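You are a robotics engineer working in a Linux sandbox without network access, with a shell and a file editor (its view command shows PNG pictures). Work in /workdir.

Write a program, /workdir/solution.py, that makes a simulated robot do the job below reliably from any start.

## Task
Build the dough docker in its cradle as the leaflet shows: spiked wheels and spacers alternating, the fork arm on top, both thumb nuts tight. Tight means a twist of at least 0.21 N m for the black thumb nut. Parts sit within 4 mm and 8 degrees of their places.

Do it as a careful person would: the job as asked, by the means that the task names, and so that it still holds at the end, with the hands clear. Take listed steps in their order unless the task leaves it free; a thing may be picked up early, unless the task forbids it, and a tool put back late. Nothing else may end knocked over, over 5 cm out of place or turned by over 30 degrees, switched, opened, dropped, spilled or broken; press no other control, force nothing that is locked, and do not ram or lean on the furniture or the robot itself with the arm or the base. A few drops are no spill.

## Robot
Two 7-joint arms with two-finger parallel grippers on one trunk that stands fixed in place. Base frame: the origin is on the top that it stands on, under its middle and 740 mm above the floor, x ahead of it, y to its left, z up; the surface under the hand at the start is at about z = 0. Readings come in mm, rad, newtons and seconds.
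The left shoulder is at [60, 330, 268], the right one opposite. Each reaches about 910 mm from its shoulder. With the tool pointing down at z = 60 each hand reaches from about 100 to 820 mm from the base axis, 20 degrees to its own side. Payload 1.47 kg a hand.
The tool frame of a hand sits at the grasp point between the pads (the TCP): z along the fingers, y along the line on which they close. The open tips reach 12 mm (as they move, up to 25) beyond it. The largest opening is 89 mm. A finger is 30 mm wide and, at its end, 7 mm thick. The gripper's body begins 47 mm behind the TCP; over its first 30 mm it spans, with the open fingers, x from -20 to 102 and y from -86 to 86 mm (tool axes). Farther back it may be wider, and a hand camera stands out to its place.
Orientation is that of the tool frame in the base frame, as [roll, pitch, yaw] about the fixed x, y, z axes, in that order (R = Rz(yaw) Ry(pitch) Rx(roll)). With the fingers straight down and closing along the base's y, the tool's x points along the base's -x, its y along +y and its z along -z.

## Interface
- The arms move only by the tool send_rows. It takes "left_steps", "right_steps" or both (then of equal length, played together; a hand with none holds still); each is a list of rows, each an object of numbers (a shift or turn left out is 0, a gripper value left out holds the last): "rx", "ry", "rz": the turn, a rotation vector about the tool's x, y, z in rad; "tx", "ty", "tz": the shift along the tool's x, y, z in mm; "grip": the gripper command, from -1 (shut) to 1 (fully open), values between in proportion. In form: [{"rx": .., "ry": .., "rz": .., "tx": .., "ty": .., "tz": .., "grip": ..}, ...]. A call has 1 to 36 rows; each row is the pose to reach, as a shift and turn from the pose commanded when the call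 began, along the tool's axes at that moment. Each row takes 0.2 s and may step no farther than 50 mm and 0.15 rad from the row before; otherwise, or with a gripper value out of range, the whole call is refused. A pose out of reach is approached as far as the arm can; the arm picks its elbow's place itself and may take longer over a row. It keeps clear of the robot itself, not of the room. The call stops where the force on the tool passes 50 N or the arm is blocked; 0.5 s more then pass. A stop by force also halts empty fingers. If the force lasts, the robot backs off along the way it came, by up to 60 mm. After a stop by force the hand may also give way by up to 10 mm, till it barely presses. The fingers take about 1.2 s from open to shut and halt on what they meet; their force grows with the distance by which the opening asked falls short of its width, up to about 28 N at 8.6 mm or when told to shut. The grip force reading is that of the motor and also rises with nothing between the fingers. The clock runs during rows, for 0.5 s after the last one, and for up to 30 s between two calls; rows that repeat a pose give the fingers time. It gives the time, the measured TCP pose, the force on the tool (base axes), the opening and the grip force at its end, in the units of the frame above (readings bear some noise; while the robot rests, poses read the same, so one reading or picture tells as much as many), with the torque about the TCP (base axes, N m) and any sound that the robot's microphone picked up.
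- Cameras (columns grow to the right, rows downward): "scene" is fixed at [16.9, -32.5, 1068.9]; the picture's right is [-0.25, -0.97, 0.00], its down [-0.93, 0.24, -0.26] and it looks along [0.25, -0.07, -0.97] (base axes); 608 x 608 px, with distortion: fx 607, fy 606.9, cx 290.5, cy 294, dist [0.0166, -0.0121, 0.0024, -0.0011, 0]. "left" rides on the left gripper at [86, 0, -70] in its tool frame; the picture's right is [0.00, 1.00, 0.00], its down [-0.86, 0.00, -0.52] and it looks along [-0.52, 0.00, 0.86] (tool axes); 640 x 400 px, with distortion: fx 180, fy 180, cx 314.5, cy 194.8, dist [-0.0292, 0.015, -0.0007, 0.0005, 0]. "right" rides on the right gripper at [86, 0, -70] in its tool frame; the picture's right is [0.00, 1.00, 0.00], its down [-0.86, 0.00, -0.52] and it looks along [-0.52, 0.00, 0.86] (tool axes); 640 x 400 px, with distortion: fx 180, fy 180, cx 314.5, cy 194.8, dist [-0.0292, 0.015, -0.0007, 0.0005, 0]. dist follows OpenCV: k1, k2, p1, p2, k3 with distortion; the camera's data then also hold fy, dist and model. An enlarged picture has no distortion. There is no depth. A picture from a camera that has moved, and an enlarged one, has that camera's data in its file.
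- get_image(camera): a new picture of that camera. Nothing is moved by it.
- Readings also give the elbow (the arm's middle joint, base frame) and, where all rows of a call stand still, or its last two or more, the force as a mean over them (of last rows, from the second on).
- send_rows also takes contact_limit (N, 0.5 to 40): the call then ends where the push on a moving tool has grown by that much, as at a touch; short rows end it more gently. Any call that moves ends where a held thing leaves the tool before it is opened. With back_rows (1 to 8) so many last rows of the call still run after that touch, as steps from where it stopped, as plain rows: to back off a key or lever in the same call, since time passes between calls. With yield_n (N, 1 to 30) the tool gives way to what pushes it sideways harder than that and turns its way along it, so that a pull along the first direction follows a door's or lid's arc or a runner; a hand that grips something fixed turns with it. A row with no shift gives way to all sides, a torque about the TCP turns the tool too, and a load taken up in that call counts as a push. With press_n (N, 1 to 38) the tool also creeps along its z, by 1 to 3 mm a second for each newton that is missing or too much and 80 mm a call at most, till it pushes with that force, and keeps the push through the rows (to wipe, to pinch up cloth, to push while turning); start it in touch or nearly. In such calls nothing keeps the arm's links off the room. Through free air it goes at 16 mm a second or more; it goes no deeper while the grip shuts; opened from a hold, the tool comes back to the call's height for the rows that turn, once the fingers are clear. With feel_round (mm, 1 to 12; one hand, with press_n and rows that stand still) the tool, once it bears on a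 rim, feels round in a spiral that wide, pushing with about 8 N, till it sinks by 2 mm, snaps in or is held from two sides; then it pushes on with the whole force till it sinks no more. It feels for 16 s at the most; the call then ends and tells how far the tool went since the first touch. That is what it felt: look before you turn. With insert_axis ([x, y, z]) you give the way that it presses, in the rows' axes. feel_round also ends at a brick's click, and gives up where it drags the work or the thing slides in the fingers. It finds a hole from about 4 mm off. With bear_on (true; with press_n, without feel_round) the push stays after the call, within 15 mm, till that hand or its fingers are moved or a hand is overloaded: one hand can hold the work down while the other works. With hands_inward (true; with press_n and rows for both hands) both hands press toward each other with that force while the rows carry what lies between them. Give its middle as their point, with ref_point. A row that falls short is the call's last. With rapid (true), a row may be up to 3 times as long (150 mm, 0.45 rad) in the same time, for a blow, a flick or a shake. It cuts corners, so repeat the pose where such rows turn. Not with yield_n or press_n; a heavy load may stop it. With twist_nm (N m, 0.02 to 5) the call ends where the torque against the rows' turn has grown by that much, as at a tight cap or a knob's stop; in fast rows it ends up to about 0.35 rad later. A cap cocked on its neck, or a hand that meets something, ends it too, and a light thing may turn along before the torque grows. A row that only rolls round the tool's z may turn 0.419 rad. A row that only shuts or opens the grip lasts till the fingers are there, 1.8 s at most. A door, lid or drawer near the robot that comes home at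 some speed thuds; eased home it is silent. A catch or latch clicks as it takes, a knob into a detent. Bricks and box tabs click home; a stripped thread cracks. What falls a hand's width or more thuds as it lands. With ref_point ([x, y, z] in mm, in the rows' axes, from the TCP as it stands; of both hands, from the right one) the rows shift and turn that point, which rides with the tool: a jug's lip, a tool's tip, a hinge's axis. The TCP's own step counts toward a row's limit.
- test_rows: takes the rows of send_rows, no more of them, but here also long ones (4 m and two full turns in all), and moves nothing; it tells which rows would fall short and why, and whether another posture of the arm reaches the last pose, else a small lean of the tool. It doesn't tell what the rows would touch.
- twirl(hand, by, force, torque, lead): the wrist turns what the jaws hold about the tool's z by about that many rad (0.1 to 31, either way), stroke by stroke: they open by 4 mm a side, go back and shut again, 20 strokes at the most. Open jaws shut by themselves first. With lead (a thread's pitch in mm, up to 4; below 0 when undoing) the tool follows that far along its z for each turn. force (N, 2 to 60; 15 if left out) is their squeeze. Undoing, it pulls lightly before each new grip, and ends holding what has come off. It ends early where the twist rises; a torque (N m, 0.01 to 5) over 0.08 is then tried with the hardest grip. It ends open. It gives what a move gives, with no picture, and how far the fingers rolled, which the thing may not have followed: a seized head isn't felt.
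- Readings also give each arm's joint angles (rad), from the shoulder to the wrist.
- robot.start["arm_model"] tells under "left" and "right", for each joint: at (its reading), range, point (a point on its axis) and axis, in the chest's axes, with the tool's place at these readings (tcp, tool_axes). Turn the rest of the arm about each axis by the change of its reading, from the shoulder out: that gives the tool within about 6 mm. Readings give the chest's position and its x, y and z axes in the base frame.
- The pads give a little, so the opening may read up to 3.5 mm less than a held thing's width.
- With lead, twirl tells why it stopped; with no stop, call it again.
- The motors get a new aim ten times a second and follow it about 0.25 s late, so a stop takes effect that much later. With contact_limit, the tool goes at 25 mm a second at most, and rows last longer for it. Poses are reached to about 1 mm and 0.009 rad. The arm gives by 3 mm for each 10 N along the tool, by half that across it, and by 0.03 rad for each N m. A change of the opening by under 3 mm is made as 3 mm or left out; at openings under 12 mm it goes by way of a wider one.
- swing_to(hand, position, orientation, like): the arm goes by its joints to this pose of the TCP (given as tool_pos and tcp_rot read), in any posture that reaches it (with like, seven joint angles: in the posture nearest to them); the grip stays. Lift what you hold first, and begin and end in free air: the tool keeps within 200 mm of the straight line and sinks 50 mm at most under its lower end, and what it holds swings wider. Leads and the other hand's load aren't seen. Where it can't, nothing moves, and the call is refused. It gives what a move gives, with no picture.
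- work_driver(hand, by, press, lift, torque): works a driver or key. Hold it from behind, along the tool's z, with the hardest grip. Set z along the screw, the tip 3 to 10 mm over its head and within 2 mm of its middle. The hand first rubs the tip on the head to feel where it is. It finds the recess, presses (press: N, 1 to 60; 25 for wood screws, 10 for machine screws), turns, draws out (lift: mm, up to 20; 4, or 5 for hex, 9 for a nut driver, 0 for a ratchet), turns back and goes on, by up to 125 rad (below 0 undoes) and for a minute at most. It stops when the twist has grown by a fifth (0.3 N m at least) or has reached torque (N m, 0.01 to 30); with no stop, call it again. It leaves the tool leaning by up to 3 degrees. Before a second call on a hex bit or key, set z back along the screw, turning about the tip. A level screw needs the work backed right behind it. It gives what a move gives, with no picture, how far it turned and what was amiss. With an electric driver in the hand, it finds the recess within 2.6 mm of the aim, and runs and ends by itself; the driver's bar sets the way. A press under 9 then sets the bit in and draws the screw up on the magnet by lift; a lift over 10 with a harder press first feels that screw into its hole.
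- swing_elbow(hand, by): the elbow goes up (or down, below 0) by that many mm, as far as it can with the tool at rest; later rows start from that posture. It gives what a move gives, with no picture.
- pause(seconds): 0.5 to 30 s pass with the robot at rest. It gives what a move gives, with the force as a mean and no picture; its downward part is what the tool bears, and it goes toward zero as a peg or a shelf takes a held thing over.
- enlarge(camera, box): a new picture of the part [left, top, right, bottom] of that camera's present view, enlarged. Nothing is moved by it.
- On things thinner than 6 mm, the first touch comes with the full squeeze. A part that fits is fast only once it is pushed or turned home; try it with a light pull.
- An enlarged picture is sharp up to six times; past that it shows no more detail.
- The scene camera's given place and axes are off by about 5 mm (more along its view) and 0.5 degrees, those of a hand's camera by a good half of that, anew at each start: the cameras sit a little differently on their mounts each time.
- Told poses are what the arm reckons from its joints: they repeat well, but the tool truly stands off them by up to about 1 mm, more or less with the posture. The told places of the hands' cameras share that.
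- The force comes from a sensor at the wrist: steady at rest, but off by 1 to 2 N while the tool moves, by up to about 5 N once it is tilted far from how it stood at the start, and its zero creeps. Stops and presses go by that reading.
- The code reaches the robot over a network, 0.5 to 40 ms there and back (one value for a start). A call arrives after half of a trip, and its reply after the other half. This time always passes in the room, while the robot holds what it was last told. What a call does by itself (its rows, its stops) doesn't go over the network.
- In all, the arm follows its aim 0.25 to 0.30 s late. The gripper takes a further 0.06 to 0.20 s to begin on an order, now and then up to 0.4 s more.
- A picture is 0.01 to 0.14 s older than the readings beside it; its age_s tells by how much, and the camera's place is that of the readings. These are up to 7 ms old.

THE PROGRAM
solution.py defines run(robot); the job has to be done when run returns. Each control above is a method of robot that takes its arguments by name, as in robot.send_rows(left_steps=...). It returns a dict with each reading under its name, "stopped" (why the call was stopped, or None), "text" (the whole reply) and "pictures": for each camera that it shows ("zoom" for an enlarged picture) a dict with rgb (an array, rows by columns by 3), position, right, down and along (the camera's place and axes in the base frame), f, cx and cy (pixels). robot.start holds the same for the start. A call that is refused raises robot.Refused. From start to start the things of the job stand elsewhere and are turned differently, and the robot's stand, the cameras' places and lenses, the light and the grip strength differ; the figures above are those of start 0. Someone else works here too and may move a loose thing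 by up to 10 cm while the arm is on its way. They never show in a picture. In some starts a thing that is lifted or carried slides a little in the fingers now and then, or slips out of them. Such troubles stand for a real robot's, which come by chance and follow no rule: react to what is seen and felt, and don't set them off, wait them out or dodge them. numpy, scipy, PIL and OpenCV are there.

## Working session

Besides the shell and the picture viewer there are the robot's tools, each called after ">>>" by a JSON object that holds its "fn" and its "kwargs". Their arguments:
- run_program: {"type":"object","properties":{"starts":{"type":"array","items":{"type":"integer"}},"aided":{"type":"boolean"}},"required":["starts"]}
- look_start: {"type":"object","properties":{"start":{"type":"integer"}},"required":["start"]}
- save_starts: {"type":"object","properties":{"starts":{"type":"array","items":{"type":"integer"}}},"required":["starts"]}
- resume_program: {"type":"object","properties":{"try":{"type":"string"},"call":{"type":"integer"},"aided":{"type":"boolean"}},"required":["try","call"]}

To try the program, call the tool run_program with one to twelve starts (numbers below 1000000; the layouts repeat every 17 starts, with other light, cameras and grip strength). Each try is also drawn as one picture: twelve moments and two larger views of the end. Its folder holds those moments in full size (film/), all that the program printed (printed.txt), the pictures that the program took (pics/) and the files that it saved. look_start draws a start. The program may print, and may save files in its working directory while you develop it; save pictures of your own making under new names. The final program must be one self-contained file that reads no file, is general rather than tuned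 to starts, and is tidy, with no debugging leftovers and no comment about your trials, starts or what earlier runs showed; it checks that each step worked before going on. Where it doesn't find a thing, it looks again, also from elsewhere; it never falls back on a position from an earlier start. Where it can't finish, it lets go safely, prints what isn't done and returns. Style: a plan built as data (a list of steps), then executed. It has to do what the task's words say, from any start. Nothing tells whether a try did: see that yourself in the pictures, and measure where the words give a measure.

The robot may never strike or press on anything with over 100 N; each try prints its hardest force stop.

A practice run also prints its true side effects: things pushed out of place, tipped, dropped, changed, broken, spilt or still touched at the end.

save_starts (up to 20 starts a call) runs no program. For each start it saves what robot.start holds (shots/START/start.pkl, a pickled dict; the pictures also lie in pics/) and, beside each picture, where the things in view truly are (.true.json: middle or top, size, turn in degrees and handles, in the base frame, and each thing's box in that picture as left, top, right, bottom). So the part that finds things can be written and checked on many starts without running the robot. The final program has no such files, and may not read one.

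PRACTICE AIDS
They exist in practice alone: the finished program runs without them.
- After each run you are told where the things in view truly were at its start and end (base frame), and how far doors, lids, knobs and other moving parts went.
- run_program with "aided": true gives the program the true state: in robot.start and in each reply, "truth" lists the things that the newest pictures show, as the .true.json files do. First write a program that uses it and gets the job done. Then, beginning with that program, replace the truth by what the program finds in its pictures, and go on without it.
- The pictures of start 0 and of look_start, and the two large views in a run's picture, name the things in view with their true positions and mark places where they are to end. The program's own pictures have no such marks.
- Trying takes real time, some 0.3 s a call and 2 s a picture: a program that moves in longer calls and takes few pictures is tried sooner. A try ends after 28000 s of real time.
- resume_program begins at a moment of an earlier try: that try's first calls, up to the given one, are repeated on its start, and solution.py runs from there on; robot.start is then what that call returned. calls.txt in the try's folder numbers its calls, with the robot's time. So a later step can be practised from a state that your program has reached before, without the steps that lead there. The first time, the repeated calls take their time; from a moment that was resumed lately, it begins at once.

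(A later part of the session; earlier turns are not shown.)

```bash
cd /workdir && cat src/e_fit.py src/f_arm.py
```

```text
# ---------------------------------------------------------------- fitting shapes to pictures

# How far a pose may be off: along and about the thing's own x, y and z.
LYING = np.array([8, 8, 1.5, 0.01, 0.01, 0.2])
ANYHOW = np.array([8, 8, 8, 0.3, 0.3, 0.2])
SETTLED = np.array([3, 3, 0.4, 0.01, 0.01, 0.1])
SEATED = np.array([1.5, 1.5, 0.4, 0.01, 0.01, 0.1])
HELD = np.array([3, 3, 3, 0.08, 0.08, 0.08])
BOARD_PLAY = np.array([15, 15, 0, 0, 0, 0.03])
CAMERA_PLAY = np.array([3, 3, 5, 0.006, 0.006, 0.006])

# The support that earns a closer look, that confirms a known thing, that counts as seen, as clearly seen,
# and that leaves no doubt.
HINT, FAIR, SURE, CLEAR, PLAIN = 0.4, 0.5, 0.58, 0.72, 0.8
FLAT = (0,)


def fit(shape, frame, views, spread, reach=3.0, camera_spread=np.zeros(6)):
    """Draws a shape onto the edges within reach in the views. With a camera spread it also moves
    their cameras, all by the same step. Returns the shape's pose and that step."""
    scale = np.r_[spread, camera_spread]
    moved, mend = np.zeros(12), np.eye(4)
    for reach in np.r_[np.geomspace(reach, 0.6, 2 + round(2 * math.log2(reach / 0.6))), 0.6]:
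        slopes, offsets, weights, tolerances = [], [], [], []
        for view in views:
            points, across, seen = view.outline(shape, frame)
            if seen.sum() < 8:
                continue
            points, across = points[seen], across[seen]
            offset, clear = view.edges_near(points, across, reach)
            twists = []
            for origin in (frame, view.frame):
                normal = across @ origin[:3, :3]
                twists.append(np.hstack([normal, np.cross(apply(inverse(origin), points), normal)]))
            slopes.append(np.hstack([twists[0], -twists[1]]) * scale)
            offsets.append(offset)
            noise = 0.05 + 0.1 * reach + 0.5 * view.grain(frame[:3, 3])
            weights.append(clear / noise ** 2 * min(1, 25 / len(points)))
            tolerances.append(np.full(len(points), 1.5 * noise + 0.1 * reach))
        if not slopes:
            break
        slopes, offsets, weights, tolerances = map(np.concatenate, (slopes, offsets, weights, tolerances))
        step = np.zeros(12)
        for leniency in (3, 2, 1, 1):
            weighed = slopes.T * weights / (1 + ((offsets - slopes @ step) / (leniency * tolerances)) ** 2) ** 2
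            step = np.linalg.solve(weighed @ slopes + np.eye(12), weighed @ offsets - moved)
        moved += step
        own, camera = (pose(*twist) for twist in (step * scale).reshape(2, 2, 3))
        frame, mend = frame @ own, mend @ camera
        for view in views:
            view.frame = view.frame @ camera
    return frame, mend


def blueness(rgb):
    return (rgb[..., 2] - rgb[..., 0]) / (rgb[..., 2] + rgb[..., 0] + 20)


def belies_nut(frame, view):
    """Whether the colours speak against a nut in that pose: its knob is grey, and only its hub is bright."""
    facing = unit(apply(inverse(frame), view.eye))[2]
    circles = [apply(frame, ring(*circle)[:, :3]) for circle in ((5.3, math.copysign(8.4, facing)), (11.5, 2))]
    circles = [points[view.shows(points)] for points in circles]
    if min(map(len, circles)) < 6:
        return False
    inner, outer = (np.median(lookup(view.blur(0)[0], view.project(points)[None])[0], axis=0) for points in circles)
    return abs(blueness(outer)) > 0.13 or abs(facing) > 0.75 and (inner.sum() > 1.5 * outer.sum()) == (facing > 0)


def support(shape, frame, views):
    """The share of a shape's outline that lies on clear edges which run its way, from 0 to 1."""
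    shares = []
    for view in views:
        points, across, seen = view.outline(shape, frame)
        if seen.sum() >= 8:
            offset, clear = view.edges_near(points[seen], across[seen], 0.6)
            grain = view.grain(frame[:3, 3])
            close = np.mean(clear * np.exp(-(offset / (0.35 + grain)) ** 2))
            along = view.agreement(shape, frame, np.zeros((1, 3)), 0.3)[0]
            shares.append(math.sqrt(max(close * along, 0)) * (0.6 if shape is NUT and belies_nut(frame, view) else 1))
    return float(np.mean(shares)) if shares else 0.0


def likeliest(shape, guesses, shifts, views, count):
    """Tries each guessed pose at each shift, and returns the poses that agree best with the views."""
    ranked = []
    for guess in guesses:
        scores = sum(view.agreement(shape, guess, shifts, 1.0) for view in views)
        ranked.append((scores.max(), shifted(guess, shifts[scores.argmax()])))
    return [guess for _, guess in sorted(ranked, key=lambda entry: -entry[0])[:count]]


def best_fit(shape, guesses, views, spread, reach=3.0):
    """Fits a shape from each of the guessed poses; returns the best support with its pose."""
    fitted = [fit(shape, guess, views, spread, reach)[0] for guess in guesses]
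    return max(((support(shape, frame, views), frame) for frame in fitted), key=lambda entry: entry[0])


def best_match(shape, guesses, shifts, views, spread, tries=4):
    return best_fit(shape, likeliest(shape, guesses, shifts, views, tries), views, spread)


def find_in_fingers(load, tool, pads, view):
    """The support and the pose of a held part, which may have slid, swung or rolled between the pads."""
    shape = load.shape
    best = best_fit(shape, [tool @ load.frame], [view], HELD, 2.0)
    if best[0] > CLEAR:
        return best
    swings, rolls = math.ceil(shape.size / 8), int(shape.size // 35)
    guesses = [tool @ turned_about(pads, (0, swing, 0)) @ load.frame @ turned_about(shape.grip[:3, 3], (roll, 0, 0))
               for swing in np.linspace(-0.3, 0.3, 2 * swings + 1) for roll in np.arange(-rolls, rolls + 1) * 0.04]
    slides = grid(np.arange(-12, 12.1, 1.5), [0], np.arange(-9, 9.1, 1.5)) @ tool[:3, :3].T
    rough = [fit(shape, guess, [view], HELD)[0] for guess in likeliest(shape, guesses, slides, [view], 8 + 4 * rolls)]
    slid = best_fit(shape, rough, [view], HELD, 2.0)
    return slid if slid[0] > best[0] + 0.04 else best


def level_shifts(radius):
    steps = np.arange(-radius, radius + 0.1, 1.5)
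    return grid(steps, steps, [0])


def stances(shape, spot, view, tilts):
    """Poses in which a shape may rest on the view's line of sight through a spot, turned about like it."""
    yaws = (-0.09, 0, 0.09) if shape.period and tilts == FLAT else (0,)
    for tilt, yaw, floor in itertools.product(np.radians(tilts), yaws, shape.floors):
        for bearing in np.arange(12 if 0 < tilt < 3 else 1) * math.pi / 6:
            frame = pose(turn=tilt * compass(bearing)) @ upright(0, yaw_of(spot) + yaw)
            yield shifted(frame, view.onto(spot[:3, 3], floor - shape.foot(frame)))


def recognise(shape, spot, views, radius=7.5, flat_only=False):
    """The pose of a shape near a spot, lying flat or else in any way, with its support."""
    shifts = level_shifts(radius)
    best = best_match(shape, stances(shape, spot, views[0], FLAT), shifts, views, LYING * (1, 1, 3, 2, 2, 1))
    if best[0] < PLAIN and shape.tilts and not flat_only:
        tilted = best_match(shape, stances(shape, spot, views[0], shape.tilts), shifts, views, ANYHOW, 6)
        if tilted[0] > best[0] + 0.03:
            return tilted
    return best


def outline_spots(shape, view, xs, ys):
    """Poses where the picture, seen from above, has edges like those of the shape's face."""
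    height = shape.floors[0] - shape.foot(np.eye(4))
    image, valid = view.from_above(xs, ys, height + shape.face)
    field = (slant_field(cv2.GaussianBlur(image, (0, 0), 0.8), 1.2) * valid[..., None]).astype(np.float32)
    edges = shape.edges[np.abs(shape.edges[:, 2] - shape.face) < 0.5]
    edges[:, :3] += np.cross(edges[:, 3:6], UP) * edges[:, 6:]
    pitch = xs[1] - xs[0]
    half = math.ceil(np.linalg.norm(edges[:, :2], axis=1).max() / pitch) + 1
    field = np.pad(field, ((half, half), (half, half), (0, 0)))
    span = min(shape.period, math.pi)
    yaws = np.linspace(0, span, max(math.ceil(span * half / 3), 1), endpoint=False)
    best, best_yaw = np.zeros(valid.shape), np.zeros(valid.shape)
    for yaw in yaws:
        turned = placed(upright(0, yaw), edges)
        pattern = np.zeros((2 * half + 1, 2 * half + 1, 2), np.float32)
        columns, rows = np.round(turned[:, :2] / pitch).astype(int).T + half
        np.add.at(pattern, (rows, columns), slant(turned[:, 3:5]) / len(edges))
        score = cv2.matchTemplate(field, pattern, cv2.TM_CCORR)
        best_yaw[score > best] = yaw
        best = np.maximum(best, score)
    rows, columns = np.nonzero((best == ndimage.maximum_filter(best, 25)) & (best > 0.4))
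    order = np.argsort(-best[rows, columns])[:shape.count + 4]
    return [upright((xs[column], ys[row], height), best_yaw[row, column] + turn)
            for row, column in zip(rows[order], columns[order]) for turn in (0, math.pi)[:1 + (shape.period > span)]]


def tint_spots(shape, view, xs, ys):
    """Poses where the picture has a patch of the shape's colour and of about its size."""
    height = 18 + HANDLE_HEIGHT if shape is FRAME else BOARD_TOP + 11
    image, valid = view.from_above(xs, ys, height)
    if shape.tint == "blue":
        mask = blueness(image) > 0.17
    else:
        red = image[..., 0].astype(np.uint8)
        mask = red < 0.72 * cv2.medianBlur(red, 71)
    mask = ndimage.binary_opening(ndimage.binary_fill_holes(mask & valid), iterations=2)
    labels, count = ndimage.label(mask)
    spots = []
    for index in range(1, count + 1):
        rows, columns = np.nonzero(labels == index)
        points = np.column_stack([xs[columns], ys[rows], np.full(len(rows), height)])
        area = len(points) * (xs[1] - xs[0]) ** 2
        if shape is FRAME and area > 1500:
            long_way = np.linalg.eigh(np.cov(points[:, :2].T))[1][:, 1]
            for turn in (0, math.pi):
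                yaw = math.atan2(long_way[1], long_way[0]) + turn
                spots.append(upright(points.mean(0), yaw) @ pose((-48.5, 0, -HANDLE_HEIGHT)))
        elif shape is not FRAME and 120 < area < 2000:
            spots.append(pose(points.mean(0)))
    return spots


def spots(shape, view, area):
    """Poses worth trying for a shape in the part of the picture that shows an area."""
    xs, ys = (np.arange(values.min(), values.max(), 1.2) for values in area.T[:2])
    return ((outline_spots(shape, view, xs, ys) if shape.face is not None else [])
            + (tint_spots(shape, view, xs, ys) if shape.tint else []))


def board_pose(views):
    """The board-sized rectangle that holds the most brown: its share of brown and its pose."""
    pitch = 5.0
    xs, ys, offsets = np.arange(0, 800, pitch), np.arange(-1000, 1000, pitch), np.arange(-550, 551, pitch)
    brown = np.zeros((len(ys), len(xs)), np.float32)
    for view in views:
        image, valid = view.from_above(xs, ys, BOARD_TOP)
        if valid.any():
            redness = (image[..., 0] - image[..., 1]) / (image[..., 0] + image[..., 1] + 10)
            redness -= np.percentile(redness[valid], 30)
            least = np.clip(np.percentile(redness[valid], 93) / 2, 0.012, 0.03)
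            brown[valid & (cv2.blur(redness, (3, 3)) > least) & (ndimage.maximum_filter(redness, 9) < 0.17)] = 1
    options = []
    for yaw in np.radians(np.arange(-30, 31, 1.5)):
        outside = BOARD.solids[0].at(upright(0, yaw)).distance(grid(offsets, offsets, [-1]))
        pattern = (2.0 * (outside < 0) - (outside < 40)).reshape(len(offsets), -1).T
        share = cv2.filter2D(brown, -1, pattern / (outside < 0).sum(), borderType=cv2.BORDER_CONSTANT)
        row, column = np.unravel_index(share.argmax(), share.shape)
        options.append((share.max(), upright((xs[column], ys[row], BOARD_TOP), yaw)))
    share, frame = max(options, key=lambda option: option[0])
    return share, fit(BOARD, frame, views, BOARD_PLAY, reach=25)[0]


# ---------------------------------------------------------------- the arms

FULL_OPENING, EMPTY = 88.8, 2.5
FINGER_HALF_WIDTH = 15.0
ROOMY, TIGHT, SNUG, BARE = 5.0, 1.5, 0.4, 0.0       # room to spare round the fingers
KEEP_OUT = 72.0     # the radius of a link, with the distance that the robot keeps from it
ELBOW_BENDS = (0.55, 3.08)      # from nearly stretched to where the forearm nears the shoulder
SWIVELS = (0.25, -0.25, 0.5, -0.5, 0.8, -0.8)


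def tip_reach(opening):
    """How far the finger tips stand beyond the TCP; they swing on links 55 mm long."""
    return math.sqrt(55.0 ** 2 - (opening / 2 - 8.9) ** 2) - 30.0


def hand_solids(opening, spare=0.0):
    """The gripper in the tool frame. `spare` widens the fingers, and the rest by three times as much."""
    tip, inner, wide = tip_reach(opening), opening / 2, 3 * spare
    solids = [box((-24 - wide, 24 + wide), (-52 - wide, 52 + wide), (-100, -47 + wide))]
    for side in (1, -1):
        for half_width, thickness, z in ((FINGER_HALF_WIDTH, 7, (-38, 0)), (10, 13, (-45, -15)),
                                         (16, 17, (-75, -38)), (10, 42 + spare, (-95, -48))):
            solids.append(box((-half_width - spare, half_width + spare),
                              (side * inner, side * (inner + thickness + spare)), tip + np.array(z)))
    return solids


@functools.lru_cache(None)
def hand_cloud(opening, spare=TIGHT):
    """Points on the gripper, its camera and its flange, with some room to spare."""
    behind = [box((-45, 45), (-60, 60), (-200, -100)), box((-65, -25), (-26, 26), (-128, -70)),
              box((25, 80), (-15, 15), (-140, -85)), box((62, 103), (-28, 28), (-110, -61))]
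    return np.vstack([solid.skin(6) for solid in hand_solids(opening, spare)]
                     + [Solid(solid.frame, solid.half + 2 * spare).skin(8) for solid in behind])


def wrap_wrist(joints):
    return np.r_[joints[:4], wrap(joints[4:])]


class Kinematics:
    """One arm's chain of joints, from the robot's own arm model."""

    def __init__(self, model, chest):
        self.rest = np.array(model["at"])
        self.limits = np.array(model["range"])
        self.limits[3] = ELBOW_BENDS
        self.points = np.array(model["point"]) + chest
        self.axes = unit(np.array(model["axis"]))
        self.tool = pose(np.array(model["tcp"]) + chest, turn_of(np.array(model["tool_axes"]).T))
        self.shoulder = self.points[0]

    def forward(self, joints):
        """The tool's pose, and a point on each joint's axis with that axis."""
        chain, points, axes = np.eye(4), [], []
        for point, axis, angle in zip(self.points, self.axes, joints - self.rest):
            points.append(apply(chain, point))
            axes.append(chain[:3, :3] @ axis)
            link = pose(turn=axis * angle)
            link[:3, 3] = point - link[:3, :3] @ point
            chain = chain @ link
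        return chain @ self.tool, np.array(points), np.array(axes)

    def steer(self, joints, target, free=1.0):
        """The posture for a tool pose that takes the least turning of the free joints, or None."""
        for _ in range(15):
            tool, points, axes = self.forward(joints)
            spin = cv2.Rodrigues(target[:3, :3] @ tool[:3, :3].T)[0].ravel()
            error = np.r_[(target[:3, 3] - tool[:3, 3]) / 300, spin]
            if np.abs(error).max() < 5e-4:
                return joints
            jacobian = np.vstack([np.cross(axes, tool[:3, 3] - points).T / 300, axes.T]) * free
            step = free * (jacobian.T @ np.linalg.solve(jacobian @ jacobian.T + 1e-5 * np.eye(6), error))
            joints = joints + step * min(1.0, 0.5 / np.abs(step).max())
        return None

    def postures(self, target):
        """Postures for a tool pose: with the elbow up, then with it swung ever farther to either side."""
        reach = target[:3, 3] - 247 * target[:3, 2] - self.shoulder
        if np.linalg.norm(reach) > 730:
            return
        plain = np.array([math.atan2(reach[1], reach[0]) * np.sign(self.axes[0, 2]), 0, 0, 2.0, 0, 1.2, 0])
        tool, _, axes = self.forward(plain)
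        plain[6] = yaw_of(inverse(tool) @ target) * np.sign(axes[6] @ tool[:3, 2])
        plain = self.steer(plain, target, free=np.arange(7) != 2)
        if plain is None:
            return
        yield wrap_wrist(plain)
        wrist = self.forward(plain)[1][5] - self.shoulder
        axis = unit(np.array([math.hypot(*wrist[:2]), 0, wrist[2]]))
        for swivel in SWIVELS:
            upper_arm = Rotation.from_rotvec(swivel * axis) * Rotation.from_rotvec((0, plain[1], 0))
            angles = upper_arm.as_euler("ZYZ")
            if abs(angles[2]) > math.pi / 2:
                angles = wrap(angles * (1, -1, 1) + (math.pi, 0, math.pi))
            joints = self.steer(np.r_[plain[0] + angles[0], angles[1:], plain[3:]], target, free=(0.2,) * 3 + (1,) * 4)
            if joints is not None:
                yield wrap_wrist(joints)

    def leeway(self, joints):
        """How far a posture is from the joints' ends and from a straight wrist."""
        if joints is None:
            return -math.inf
        return min(*(joints - self.limits[:, 0]), *(self.limits[:, 1] - joints), abs(joints[5]) + 0.1)

    def trace(self, joints, start, end, slack):
        """The posture after a straight move, or None if the move would leave the arm no leeway."""
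        slack = min(slack, self.leeway(joints) - 0.005)
        for target in between(start, end, 35):
            joints, before = self.steer(joints, target), joints
            if self.leeway(joints) < slack or np.abs(joints - before).max() > 0.45:
                return None
        return joints

    def spine(self, joints):
        """The shoulder, the elbow, the wrist and the flange."""
        tool, points, _ = self.forward(joints)
        return np.array([points[1], points[3], points[5], apply(tool, (0, 0, -200))])


class Arm:
    """One arm with its gripper and its camera."""

    def __init__(self, robot, readings, name):
        self.robot, self.readings, self.name = robot, readings, name
        self.kinematics = Kinematics(robot.start["arm_model"][name], np.array(robot.start["chest position"]))
        self.lens = robot.start["pictures"][name]
        self.mount = inverse(self.tool) @ camera_frame(self.lens)
        self.mend = np.eye(4)       # the camera's true pose in its told frame
        self.aim = self.tool        # the pose last commanded
        self.load = None            # the thing held, posed in the tool frame
        self.way_out = UP           # the direction in which the hand came down
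        self.parking = self.folded(0.7)

    def folded(self, bearing):
        """A drawn-in posture, turned outward by an angle."""
        outward = np.sign(self.kinematics.shoulder[1] * self.kinematics.axes[0, 2])
        return np.array([bearing * outward, -0.85, 0.0, 2.25, 0.0, 1.74, 0.0])

    def read(self, what):
        return np.array(self.readings[f"{self.name}_{what}"], float)

    @property
    def tool(self):
        return pose(self.read("tool_pos"), Rotation.from_euler("xyz", self.read("tcp_rot")).as_rotvec())

    @property
    def joints(self):
        return self.read("joint angles")

    @property
    def roll(self):
        """How far the last joint is turned from its middle, about the tool's z."""
        tool, _, axes = self.kinematics.forward(self.joints)
        return self.joints[6] * np.sign(axes[6] @ tool[:3, 2])

    @property
    def opening(self):
        return float(np.clip(self.read("grip_width"), 0, FULL_OPENING))

    @property
    def cloud(self):
        """Points on the hand and on what it holds, in the tool frame."""
        return np.vstack([hand_cloud(round(self.opening)), *([self.load.hull] if self.load else [])])

    @property
    def parked(self):
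        return np.abs(self.joints - self.parking).max() < 0.3

    def housing(self, joints):
        """The room that the robot keeps free round the shoulder's motor, which stands out to the inner side."""
        _, points, axes = self.kinematics.forward(joints)
        side = axes[1] * np.sign(axes[0, 2])
        upper_arm = axes[2] * np.sign(axes[2] @ (points[3] - points[1]))
        return [rod(points[1] - KEEP_OUT * side, points[1] + 146 * side, KEEP_OUT),
                rod(points[1] + 75 * side, points[1] + 75 * side + 150 * upper_arm, KEEP_OUT)]

    def solids(self, joints):
        """The room that the robot keeps free round the arm in a posture."""
        spine, tool = self.kinematics.spine(joints), self.kinematics.forward(joints)[0]
        return [*(rod(start, end, KEEP_OUT) for start, end in zip(spine, spine[1:])), *self.housing(joints),
                box((-85, 128), (-108, 108), (-200, 45)).at(tool)]

    def call(self, control, aim=None, **arguments):
        """Works a control that moves the arm, takes in the readings, and tells why it stopped, if it did."""
        try:
            reply = getattr(self.robot, control)(**arguments)
        except self.robot.Refused as refusal:
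            raise NoWay(f"the {self.name} arm refused: {refusal}") from refusal
        self.readings.update(reply)
        self.aim = self.tool
        if self.load and self.opening < max(self.load.width - 8, EMPTY):
            load, self.load = self.load, None
            if self.opening > EMPTY:
                self.load = Thing(load.shape, load.frame, self.opening)
            raise Trouble(f"the {load.shape.name} slipped {'in' if self.load else 'out of'} the fingers")
        if aim is not None and not reply["stopped"]:
            if (np.linalg.norm(twist_between(aim, self.aim), axis=1) > (5, 0.04)).any():
                raise Trouble(f"the {self.name} hand fell short of its aim")
            self.aim = aim
        return reply["stopped"]

    def send(self, rows, aim, **options):
        return self.call("send_rows", aim, **{f"{self.name}_steps": rows}, **options)

    def can_reach(self, target):
        return self.kinematics.trace(self.joints, self.aim, target, 0.04) is not None

    def line(self, target, pace=25.0, **options):
        """Moves straight to a pose, by about `pace` mm a row; tells why it stopped early, if it did."""
        if not self.can_reach(target):
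            raise NoWay(f"the {self.name} arm cannot follow a straight line there")
        count = min(len(between(self.aim, target, pace)), 36)
        twist = twist_between(self.aim, target).ravel()
        rows = [dict(zip(("tx", "ty", "tz", "rx", "ry", "rz"), (twist * (row + 1) / count).tolist()))
                for row in range(count)]
        if level_distance(np.abs(target[:3, 3]), np.abs(self.kinematics.shoulder)) < 270:
            verdict = self.robot.test_rows(**{f"{self.name}_steps": rows})["text"]
            if "short" in verdict:
                raise NoWay(verdict)
        start, way = self.aim, target[:3, 3] - self.aim[:3, 3]
        stopped = self.send(rows, target, **options)
        if stopped:
            share = (self.tool[:3, 3] - start[:3, 3]) @ way / max(way @ way, 1e-6)
            self.aim = start @ pose(*twist.reshape(2, 3) * share)
        return stopped

    def glide(self, target):
        """Moves straight through what should be free air, ready to stop at a touch."""
        if self.line(target, 10.0, contact_limit=7.0):
            raise Trouble(f"the {self.name} hand met something on its way")

    def swing(self, joints, target=None):
        target = self.kinematics.forward(joints)[0] if target is None else target
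        orientation = Rotation.from_matrix(target[:3, :3]).as_euler("xyz")
        stopped = self.call("swing_to", target, hand=self.name, position=target[:3, 3].tolist(),
                            orientation=orientation.tolist(), like=joints.tolist())
        if stopped:
            raise Trouble(f"the {self.name} arm was stopped: {stopped}")

    def open_to(self, opening):
        self.load = None
        if abs(opening - self.opening) > 2:
            self.send([{"grip": float(np.clip(2 * opening / FULL_OPENING - 1, -1, 1))}], self.aim)

    def wide_view(self, tool):
        """What the camera would take in with the tool at that pose."""
        view = View(self.lens, screens=[solid.at(tool) for solid in hand_solids(self.opening)])
        view.frame = tool @ self.mount @ self.mend
        return view

    def look(self, points):
        """An enlarged picture that holds the given points."""
        wide = self.wide_view(self.tool)
        pixels = wide.project(points)
        low = np.clip(np.floor(pixels.min(0)), 0, wide.size - 16)
        high = np.clip(np.ceil(pixels.max(0)), low + 16, wide.size)
        reply = self.robot.enlarge(camera=self.name, box=[int(edge) for edge in (*low, *high)])
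        return View(reply["pictures"]["zoom"], self.mend, wide.screens)
```

```bash
cd /workdir && cat src/g_pilot.py src/h_scout.py
```

```text
# ---------------------------------------------------------------- what stands where

class Bench:
    """The things found so far, and what stands fixed around them."""

    def __init__(self, start, arms):
        self.arms = arms
        self.board = None
        self.things = []
        self.built = []         # what is joined to the frame, posed in the frame's axes
        self.holders = []
        scene_camera = box((-35, 35), (-35, 35), (-60, 5)).at(camera_frame(start["pictures"]["scene"]))
        self.rig = [cylinder(60, (0, 1100)), scene_camera]
        for arm in arms:
            x, y, height = arm.kinematics.shoulder
            self.rig += [cylinder(84.5, (0, 105), pose((x, y, 0))), cylinder(KEEP_OUT, (0, height), pose((x, y, 0)))]

    def all_of(self, shape):
        return [thing for thing in self.things if thing.shape is shape]

    def the(self, shape):
        if not self.all_of(shape):
            raise Trouble(f"the {shape.name} is not to be seen")
        return self.all_of(shape)[0]

    def missing(self, shape):
        held = [arm.load for arm in self.arms if arm.load]
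        return shape.count - sum(thing.shape is shape for thing in self.things + self.built + held)

    def add(self, thing):
        self.things.append(thing)
        shape = thing.shape
        if abs(shape.foot(thing.frame) - shape.floors[0]) < 3:
            self.holders += [solid.at(thing.frame) for solid in shape.holder]

    def solids(self, *spared):
        """The room taken by the robot's stand and by all things but the spared ones."""
        frames = [thing.frame for thing in (*self.things, *spared) if thing.shape is FRAME][:1]
        joined = [Thing(part.shape, frame @ part.frame) for frame in frames for part in self.built]
        return self.rig + [solid for thing in self.things + joined if thing not in spared for solid in thing.solids]

    def screens(self, *spared):
        """What may stand between a camera and a thing."""
        return [LEAFLET.at(self.board)] + self.solids(*spared)

    def obstacles(self, *spared):
        return [solid.at(self.board) for solid in BOARD.solids + BOARD.holder] + self.holders + self.solids(*spared)


# ---------------------------------------------------------------- getting about

CRUISE = 228.0      # the hand travels above this, clear of the finished docker
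JAW_PLAY = {ROOMY: 12.0, TIGHT: 12.0, SNUG: 5.0, BARE: 0.0}     # how much wider than a part the jaws open
ELBOW_ROOM = 65.0


@dataclass
class Route:
    """A way down to a goal: straight from the top, then plumb for the last `rise` mm."""
    joints: np.ndarray
    top: np.ndarray
    goal: np.ndarray
    way_out: np.ndarray
    rise: float
    load: Thing
    opening: float


class Pilot:
    """Moves the arms about without touching anything; one works while the other is parked."""

    def __init__(self, bench):
        self.bench, self.arms = bench, bench.arms

    def other(self, arm):
        return next(other for other in self.arms if other is not arm)

    def obstacles(self, arm, *spared):
        other = self.other(arm)
        return self.bench.obstacles(*spared) + other.solids(other.parking)

    @staticmethod
    def elbow_room(arm, joints, obstacles):
        """How far the middle lines of the forearm and the wrist keep from the obstacles."""
        elbow, wrist, flange = arm.kinematics.spine(joints)[1:]
        points = np.vstack([np.linspace(elbow, wrist, 9), np.linspace(wrist, flange, 3)])
        return min(solid.distance(points).min() for solid in obstacles)

    def is_roomy(self, arm, joints, obstacles):
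        hand = apply(arm.kinematics.forward(joints)[0], arm.cloud[::5])
        return self.elbow_room(arm, joints, obstacles) > ELBOW_ROOM and is_clear(hand, arm.housing(joints))

    def choose_parking(self):
        """Turns each arm's parking posture as far outward as the room allows."""
        obstacles = self.bench.obstacles()
        for arm, bearing in itertools.product(self.arms, np.arange(0.0, 0.75, 0.1)):
            joints = arm.folded(bearing)
            hand = apply(arm.kinematics.forward(joints)[0], hand_cloud(FULL_OPENING))
            if bearing == 0 or is_clear(hand, obstacles, 25) and self.elbow_room(arm, joints, obstacles) > 90:
                arm.parking = joints

    def postures(self, arm, tool, obstacles):
        for joints in arm.kinematics.postures(tool):
            if arm.kinematics.leeway(joints) > 0.12 and self.is_roomy(arm, joints, obstacles):
                yield joints

    def descent(self, arm, stops, obstacles):
        """The posture at the first stop that leaves the most leeway on the way through the others, or None."""
        kinematics, best, best_leeway = arm.kinematics, None, 0.0
        for start in self.postures(arm, stops[0], obstacles):
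            joints, leeway = start, kinematics.leeway(start)
            for here, there in zip(stops, stops[1:]):
                joints = None if joints is None else kinematics.trace(joints, here, there, 0.08)
                leeway = min(leeway, kinematics.leeway(joints))
            if leeway > best_leeway + 0.04 and self.is_roomy(arm, joints, obstacles):
                best, best_leeway = start, leeway
            if best_leeway > 0.35:
                break
        return best

    def route(self, arm, goal, load, spare, rise=25.0, spared=()):
        """A route on which the hand, open or shut on a load, gets to a pose and away again, or None."""
        obstacles = [solid for solid in self.obstacles(arm, *spared)
                     if solid.frame[2, 3] > CRUISE or solid.distance(goal[:3, 3]) < 300 or solid.half.max() > 150]
        opening = load.width + JAW_PLAY[spare]
        hand = np.vstack([hand_cloud(width, spare) for width in (load.width, opening)])
        near = shifted(goal, rise * UP)
        if not all(is_clear(apply(tool, hand), obstacles) for tool in between(near, goal, 12)[::-1]):
            return None
        climb, cloud = max(CRUISE - apply(near, hand)[:, 2].min(), 30), np.vstack([hand, load.hull])
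        for way_out in (UP, -goal[:3, 2])[:1 if goal[2, 2] < -0.99 else 2]:
            top = shifted(near, way_out * climb / way_out[2])
            joints = self.descent(arm, (top, near, goal), obstacles)
            if joints is not None and all(is_clear(apply(tool, cloud), obstacles) for tool in between(near, top, 20)):
                return Route(joints, top, goal, way_out, rise, load, opening)
        return None

    def swing_clear(self, arm, start, end):
        other = self.other(arm)
        obstacles = self.bench.obstacles() + other.solids(other.joints)
        hand, cloud = hand_cloud(round(arm.opening))[::5], arm.cloud[::3]
        least = min(ELBOW_ROOM, self.elbow_room(arm, start, obstacles)) - 3
        for joints in np.linspace(start, end, 3 + int(np.abs(end - start).max() / 0.12))[1:-1]:
            tool = arm.kinematics.forward(joints)[0]
            if not (apply(tool, hand)[:, 2].min() > CRUISE - 30 and is_clear(apply(tool, cloud), obstacles, 4)
                    and self.elbow_room(arm, joints, obstacles) > least):
                return False
        return True

    def swing(self, arm, joints, target=None):
        """Swings an arm to a posture, directly or by way of higher ones."""
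        def raised(posture):
            return posture - (0, 0.3, 0, 0, 0, -0.3, 0)

        ends = arm.joints, joints
        drawn_in = [np.r_[posture[0], arm.parking[1:6], posture[6]] for posture in ends]
        for stops in ([], [raised(np.mean(ends, axis=0))], [*map(raised, ends)], drawn_in, [arm.parking]):
            way = [arm.joints, *stops, joints]
            if all(self.swing_clear(arm, start, end) for start, end in zip(way, way[1:])):
                with contextlib.suppress(NoWay):
                    for stop in stops:
                        arm.swing(stop)
                    arm.swing(joints, target)
                    return
        raise NoWay(f"the {arm.name} arm has no clear way there")

    def climb(self, arm, ways, most, move):
        """Moves the hand toward cruising height by the first of the ways that the arm can follow."""
        height = CRUISE - apply(arm.aim, hand_cloud(round(arm.opening)))[:, 2].min()
        if height < 8:
            return
        for way in ways:
            with contextlib.suppress(NoWay):
                if move(shifted(arm.aim, way * min(height, most) / way[2])):
                    raise Trouble(f"the {arm.name} hand is held back")
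                return
        raise NoWay(f"the {arm.name} hand has no way up")

    def rise(self, arm):
        """Takes the hand up to cruising height: plumb at first, then the way it came down."""
        inward = unit((arm.kinematics.shoulder - arm.aim[:3, 3]) * (1, 1, 0))
        ways = [UP, *(UP + 0.4 * inward @ upright(0, k * math.pi / 2)[:3, :3] for k in (0, 2, 1, 3))]
        self.climb(arm, ways, 25.0, arm.glide)
        self.climb(arm, [arm.way_out, *ways], math.inf, arm.line)
        arm.way_out = UP

    def park(self, arm):
        if not arm.parked:
            self.rise(arm)
            self.swing(arm, arm.parking)

    def travel(self, arm, joints, target, way_out=UP):
        self.park(self.other(arm))
        self.rise(arm)
        self.swing(arm, joints, target)
        arm.way_out = way_out

    def go_and_see(self, points, screens, arms, eyes=(), heading=None, height=255.0):
        """Takes a camera to where it sees the points well, from another side than the given eyes do.
        Returns its arm, or None if there is no such place."""
        middle = points.mean(0)
        points = points[::max(len(points) // 60, 1)]
        screens = [solid for solid in screens if solid.distance(middle) < 350]
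        options = []
        for arm, bearing, (ahead, aside) in itertools.product(
                arms, np.arange(12) * math.pi / 6 + (heading or 0.0),
                ((110, 0), (40, 0), (170, 0), (90, 110), (90, -110), (230, 0))):
            tool = tool_pose(apply(upright(middle * (1, 1, 0), bearing), (86 - ahead, aside, height)), bearing)
            distance = level_distance(tool[:3, 3], arm.kinematics.shoulder)
            if not 165 < distance < 690 or tool[0, 3] < 100:
                continue
            view = arm.wide_view(tool).behind(screens)
            likeness = max((unit(eye - middle) @ unit(view.eye - middle) for eye in eyes), default=0.0)
            turn = abs(wrap(bearing - (heading_of(arm.tool) if heading is None else heading)))
            options.append((10 * (1 - view.shows(points).mean()) + 20 * max(likeness - 0.84, 0)
                            + np.linalg.norm(view.eye - middle) / 60 + distance / 400 + arm.parked
                            + 3 * bool(arm.load) + turn * (0.15 if heading is None else 2), arm, tool))
        for _, arm, tool in sorted(options, key=lambda option: option[0]):
            obstacles = self.obstacles(arm)
            if is_clear(apply(tool, arm.cloud), obstacles, 15):
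                for joints in self.postures(arm, tool, obstacles):
                    with contextlib.suppress(NoWay):
                        self.travel(arm, joints, tool)
                        return arm
        return None


# ---------------------------------------------------------------- finding things

KINDS = (CRADLE, FRAME, WHEEL, SPACER, FORK, NUT)
TILE = grid(np.linspace(-150, 150, 5), np.linspace(-160, 160, 5), [0])


class Scout:
    """Finds the things with the hands' cameras and keeps the bench's knowledge of them fresh."""

    def __init__(self, robot, bench, pilot):
        self.robot, self.bench, self.pilot = robot, bench, pilot
        self.surveyed = False

    def look(self, arm, thing, points=None, margin=16.0):
        """A view of a thing from where the hand is, framing all of it or just some points."""
        points = thing.hull if points is None else points
        around = points[::5, None] + margin * compass(np.arange(4) * math.pi / 2)
        return arm.look(around.reshape(-1, 3)).behind(self.bench.screens(thing))

    def views_of(self, thing):
        """Goes to see a thing from two sides, as far as that can be done."""
        views, arms = [], self.bench.arms
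        for _ in range(2):
            arm = self.pilot.go_and_see(thing.hull, self.bench.screens(thing), arms, [view.eye for view in views])
            if arm:
                views.append(self.look(arm, thing))
                arms = [arm]
        return views

    def tiles(self, middles):
        """Goes to see the area round each point; returns the arm, its view and the area for each."""
        tiles = []
        for middle in middles:
            area = apply(upright((*middle[:2], BOARD_TOP), yaw_of(self.bench.board)), TILE)
            arm = self.pilot.go_and_see(area, self.bench.screens(), self.bench.arms, height=290.0)
            if arm:
                tiles.append((arm, arm.look(area), area))
        return tiles

    def sweep(self, rows=(-110, 90), columns=(-375, -125, 125, 375)):
        """Tiles over the whole board and the top around it."""
        middles = [(x, y, 0) for index, y in enumerate(columns) for x in rows[::(-1) ** index]]
        return self.tiles(apply(self.bench.board, middles))

    def hints(self, shape, sightings, flat_only):
        """Poses at which a shape seems to lie among the spots seen, the likeliest first."""
        found = []
        for spot, view in sightings:
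            if self.is_vacant(spot):
                score, frame = recognise(shape, spot, [view], flat_only=flat_only)
                if score > (SURE if flat_only else HINT):
                    found.append(((score - HINT) * view.shows(apply(frame, shape.hull)).mean() ** 2, frame))
        say('hints', shape.name, flat_only, [(round(s, 2), f[:3, 3].round().tolist()) for s, f in sorted(found, key=lambda e: -e[0])][:14])
        return [frame for _, frame in sorted(found, key=lambda entry: -entry[0])]

    def sightings(self, shape, tiles):
        return [(spot, view.behind(self.bench.screens(Thing(shape, spot)))) for _, view, area in tiles
                for spot in spots(shape, view.behind(self.bench.screens()), area)]

    def is_vacant(self, frame):
        return is_clear(frame[None, :3, 3], self.bench.solids(), 2)

    def examine(self, shape, guess):
        """Looks at a likely place from two sides; returns the support and the pose that the shape has there."""
        views = self.views_of(Thing(shape, guess))
        if not views:
            return 0.0, guess
        score, frame = recognise(shape, guess, views, radius=12)
        score *= min(np.mean([view.shows(apply(frame, shape.hull)) for view in views]) / 0.65, 1)
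        say('EXAMINE', shape.name, round(score, 2), frame[:3, 3], 'yaw %.1f tilt %.1f' % (math.degrees(yaw_of(frame)), math.degrees(tilt_of(frame))))
        return score, frame

    def note(self, shape, score, frame):
        if score > SURE and self.is_vacant(frame) and self.bench.missing(shape) > 0:
            self.bench.add(Thing(shape, frame))

    def find(self, shape, tiles):
        """Examines the places where the tiles seem to show a shape, until none of its kind is missing.
        A doubtful find counts only if no better one turns up."""
        tried, doubtful, sightings = [], [], self.sightings(shape, tiles)
        weights = ((1,), (5 * (shape.size > 100),))
        for flat_only in (True, False):
            for guess in self.hints(shape, sightings, flat_only):
                is_new = all(np.linalg.norm(twist_between(other, guess) * weights) > 12 for other in tried)
                if is_new and self.is_vacant(guess):
                    tried.append(guess)
                    score, frame = self.examine(shape, guess)
                    if score > CLEAR or score > SURE and tilt_of(frame) < 0.05 and abs(shape.gap(frame)) < 4:
                        self.note(shape, score, frame)
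                    else:
                        doubtful.append((score, frame))
                if self.bench.missing(shape) <= 0:
                    return
        for score, frame in sorted(doubtful, key=lambda entry: -entry[0]):
            self.note(shape, score, frame)

    def search(self, *rounds):
        """Looks for whatever is missing: in the given rounds of tiles, then all over from two sets of viewpoints."""
        for take_tiles in (*rounds, lambda: self.sweep((-210, -10, 170), (-480, -240, 0, 240, 480)), self.sweep):
            wanted = [shape for shape in KINDS if self.bench.missing(shape) > 0]
            if wanted:
                tiles = take_tiles()
                for shape in wanted:
                    self.find(shape, tiles)

    def search_near(self, place):
        self.search(lambda: self.tiles([place]), self.sweep)

    def calibrate(self, arm, guess):
        """Works out how the hand's camera truly sits, from six views of the cradle; returns the cradle's pose."""
        cradle, views, fits = Thing(CRADLE, guess), [], []
        for index in range(6):
            if self.pilot.go_and_see(cradle.hull, self.bench.rig, [arm], [view.eye for view in views[-1:]],
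                                     heading=index * math.pi / 3, height=(255.0, 330.0)[index % 2]):
                views.append(self.look(arm, cradle))
        for turn in (0, math.pi):
            copies = [copy.copy(view) for view in views]
            level = upright((*guess[:2, 3], BOARD_TOP - CRADLE.foot(np.eye(4))), yaw_of(guess) + turn)
            frame, mend = fit(CRADLE, level, copies, LYING * (1, 1, 0, 1, 1, 1), 8.0, CAMERA_PLAY)
            fits.append((support(CRADLE, frame, copies), frame, mend))
        score, frame, mend = max(fits, key=lambda entry: entry[0])
        say('CALIBRATE', arm.name, [round(f[0], 2) for f in fits], frame[:3, 3], 'tilt %.2f' % math.degrees(tilt_of(frame)), mend[:3, 3], np.degrees(turn_of(mend)))
        if score < SURE + 0.1:
            raise Trouble(f"the {arm.name} camera's views of the cradle do not agree")
        arm.mend = arm.mend @ mend
        return frame

    def level(self):
        """Corrects the cameras' heights, so that the things that lie flat rest on their floors."""
        gaps = [thing.shape.gap(upright(thing.position)) for thing in self.bench.things if tilt_of(thing.frame) < 0.05]
        gap = float(np.median(gaps + [0.0]))
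        say('LEVEL', gap, np.array(gaps))
        for item in self.bench.things + self.bench.holders:
            item.frame = shifted(item.frame, -gap * UP)
        for arm in self.bench.arms:
            arm.mend = inverse(arm.mount) @ pose((0, 0, gap)) @ arm.mount @ arm.mend

    def find_board(self):
        """The board's pose. While too little of it shows, the hands turn their cameras another way."""
        views = []
        for turn, enough in ((0.0, 0.58), (1.2, 0.5), (1.2, 0.3)):
            for arm in self.bench.arms if turn else ():
                with contextlib.suppress(NoWay):
                    arm.glide(arm.aim @ upright(0, -math.copysign(turn, arm.roll)))
            views += [View(self.robot.get_image(camera=camera)["pictures"][camera])
                      for camera in ("scene", "left", "right")]
            share, board = board_pose(views)
            say('BROWN', share, board[:3, 3])
            if share > enough:
                return board
        raise Trouble("the board is not to be seen")

    def survey(self):
        """Finds the board, tunes both cameras and finds all the things."""
        bench = self.bench
        bench.things, bench.holders = [], []
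        for arm in bench.arms:
            arm.mend = np.eye(4)
        bench.board = self.find_board()
        self.pilot.choose_parking()
        tiles = self.sweep()
        guesses = self.hints(CRADLE, self.sightings(CRADLE, tiles), flat_only=False)
        if not guesses:
            raise Trouble("the cradle is not to be seen")
        for arm in sorted(bench.arms, key=lambda arm: arm.parked):
            guesses[0] = self.calibrate(arm, guesses[0])
        bench.add(Thing(CRADLE, guesses[0]))
        for arm, view, _ in tiles:
            view.frame = view.frame @ arm.mend
        bench.board = fit(BOARD, bench.board, [view.behind(bench.rig) for _, view, _ in tiles], BOARD_PLAY, 25)[0]
        say('BOARD', bench.board[:3, 3], math.degrees(yaw_of(bench.board)))
        self.search(lambda: tiles)
        self.level()
        self.surveyed = True

    def follow(self, thing, views):
        """Refines a thing's pose from the views, and forgets the thing if it is not in the last that shows it well."""
        frame = best_match(thing.shape, [thing.frame], level_shifts(6), views, SETTLED)[1]
        witness = max(views[::-1], key=lambda view: min(view.outline(thing.shape, frame)[2].mean(), 0.25))
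        say('follow', thing.shape.name, round(support(thing.shape, frame, [witness]), 2), frame[:3, 3], 'by', frame[:3, 3] - thing.position, np.degrees(twist_between(thing.frame, frame)[1]))
        if support(thing.shape, frame, [witness]) < HINT:
            self.bench.things.remove(thing)
            raise Trouble(f"the {thing.shape.name} is no longer where it was")
        thing.frame = frame
```

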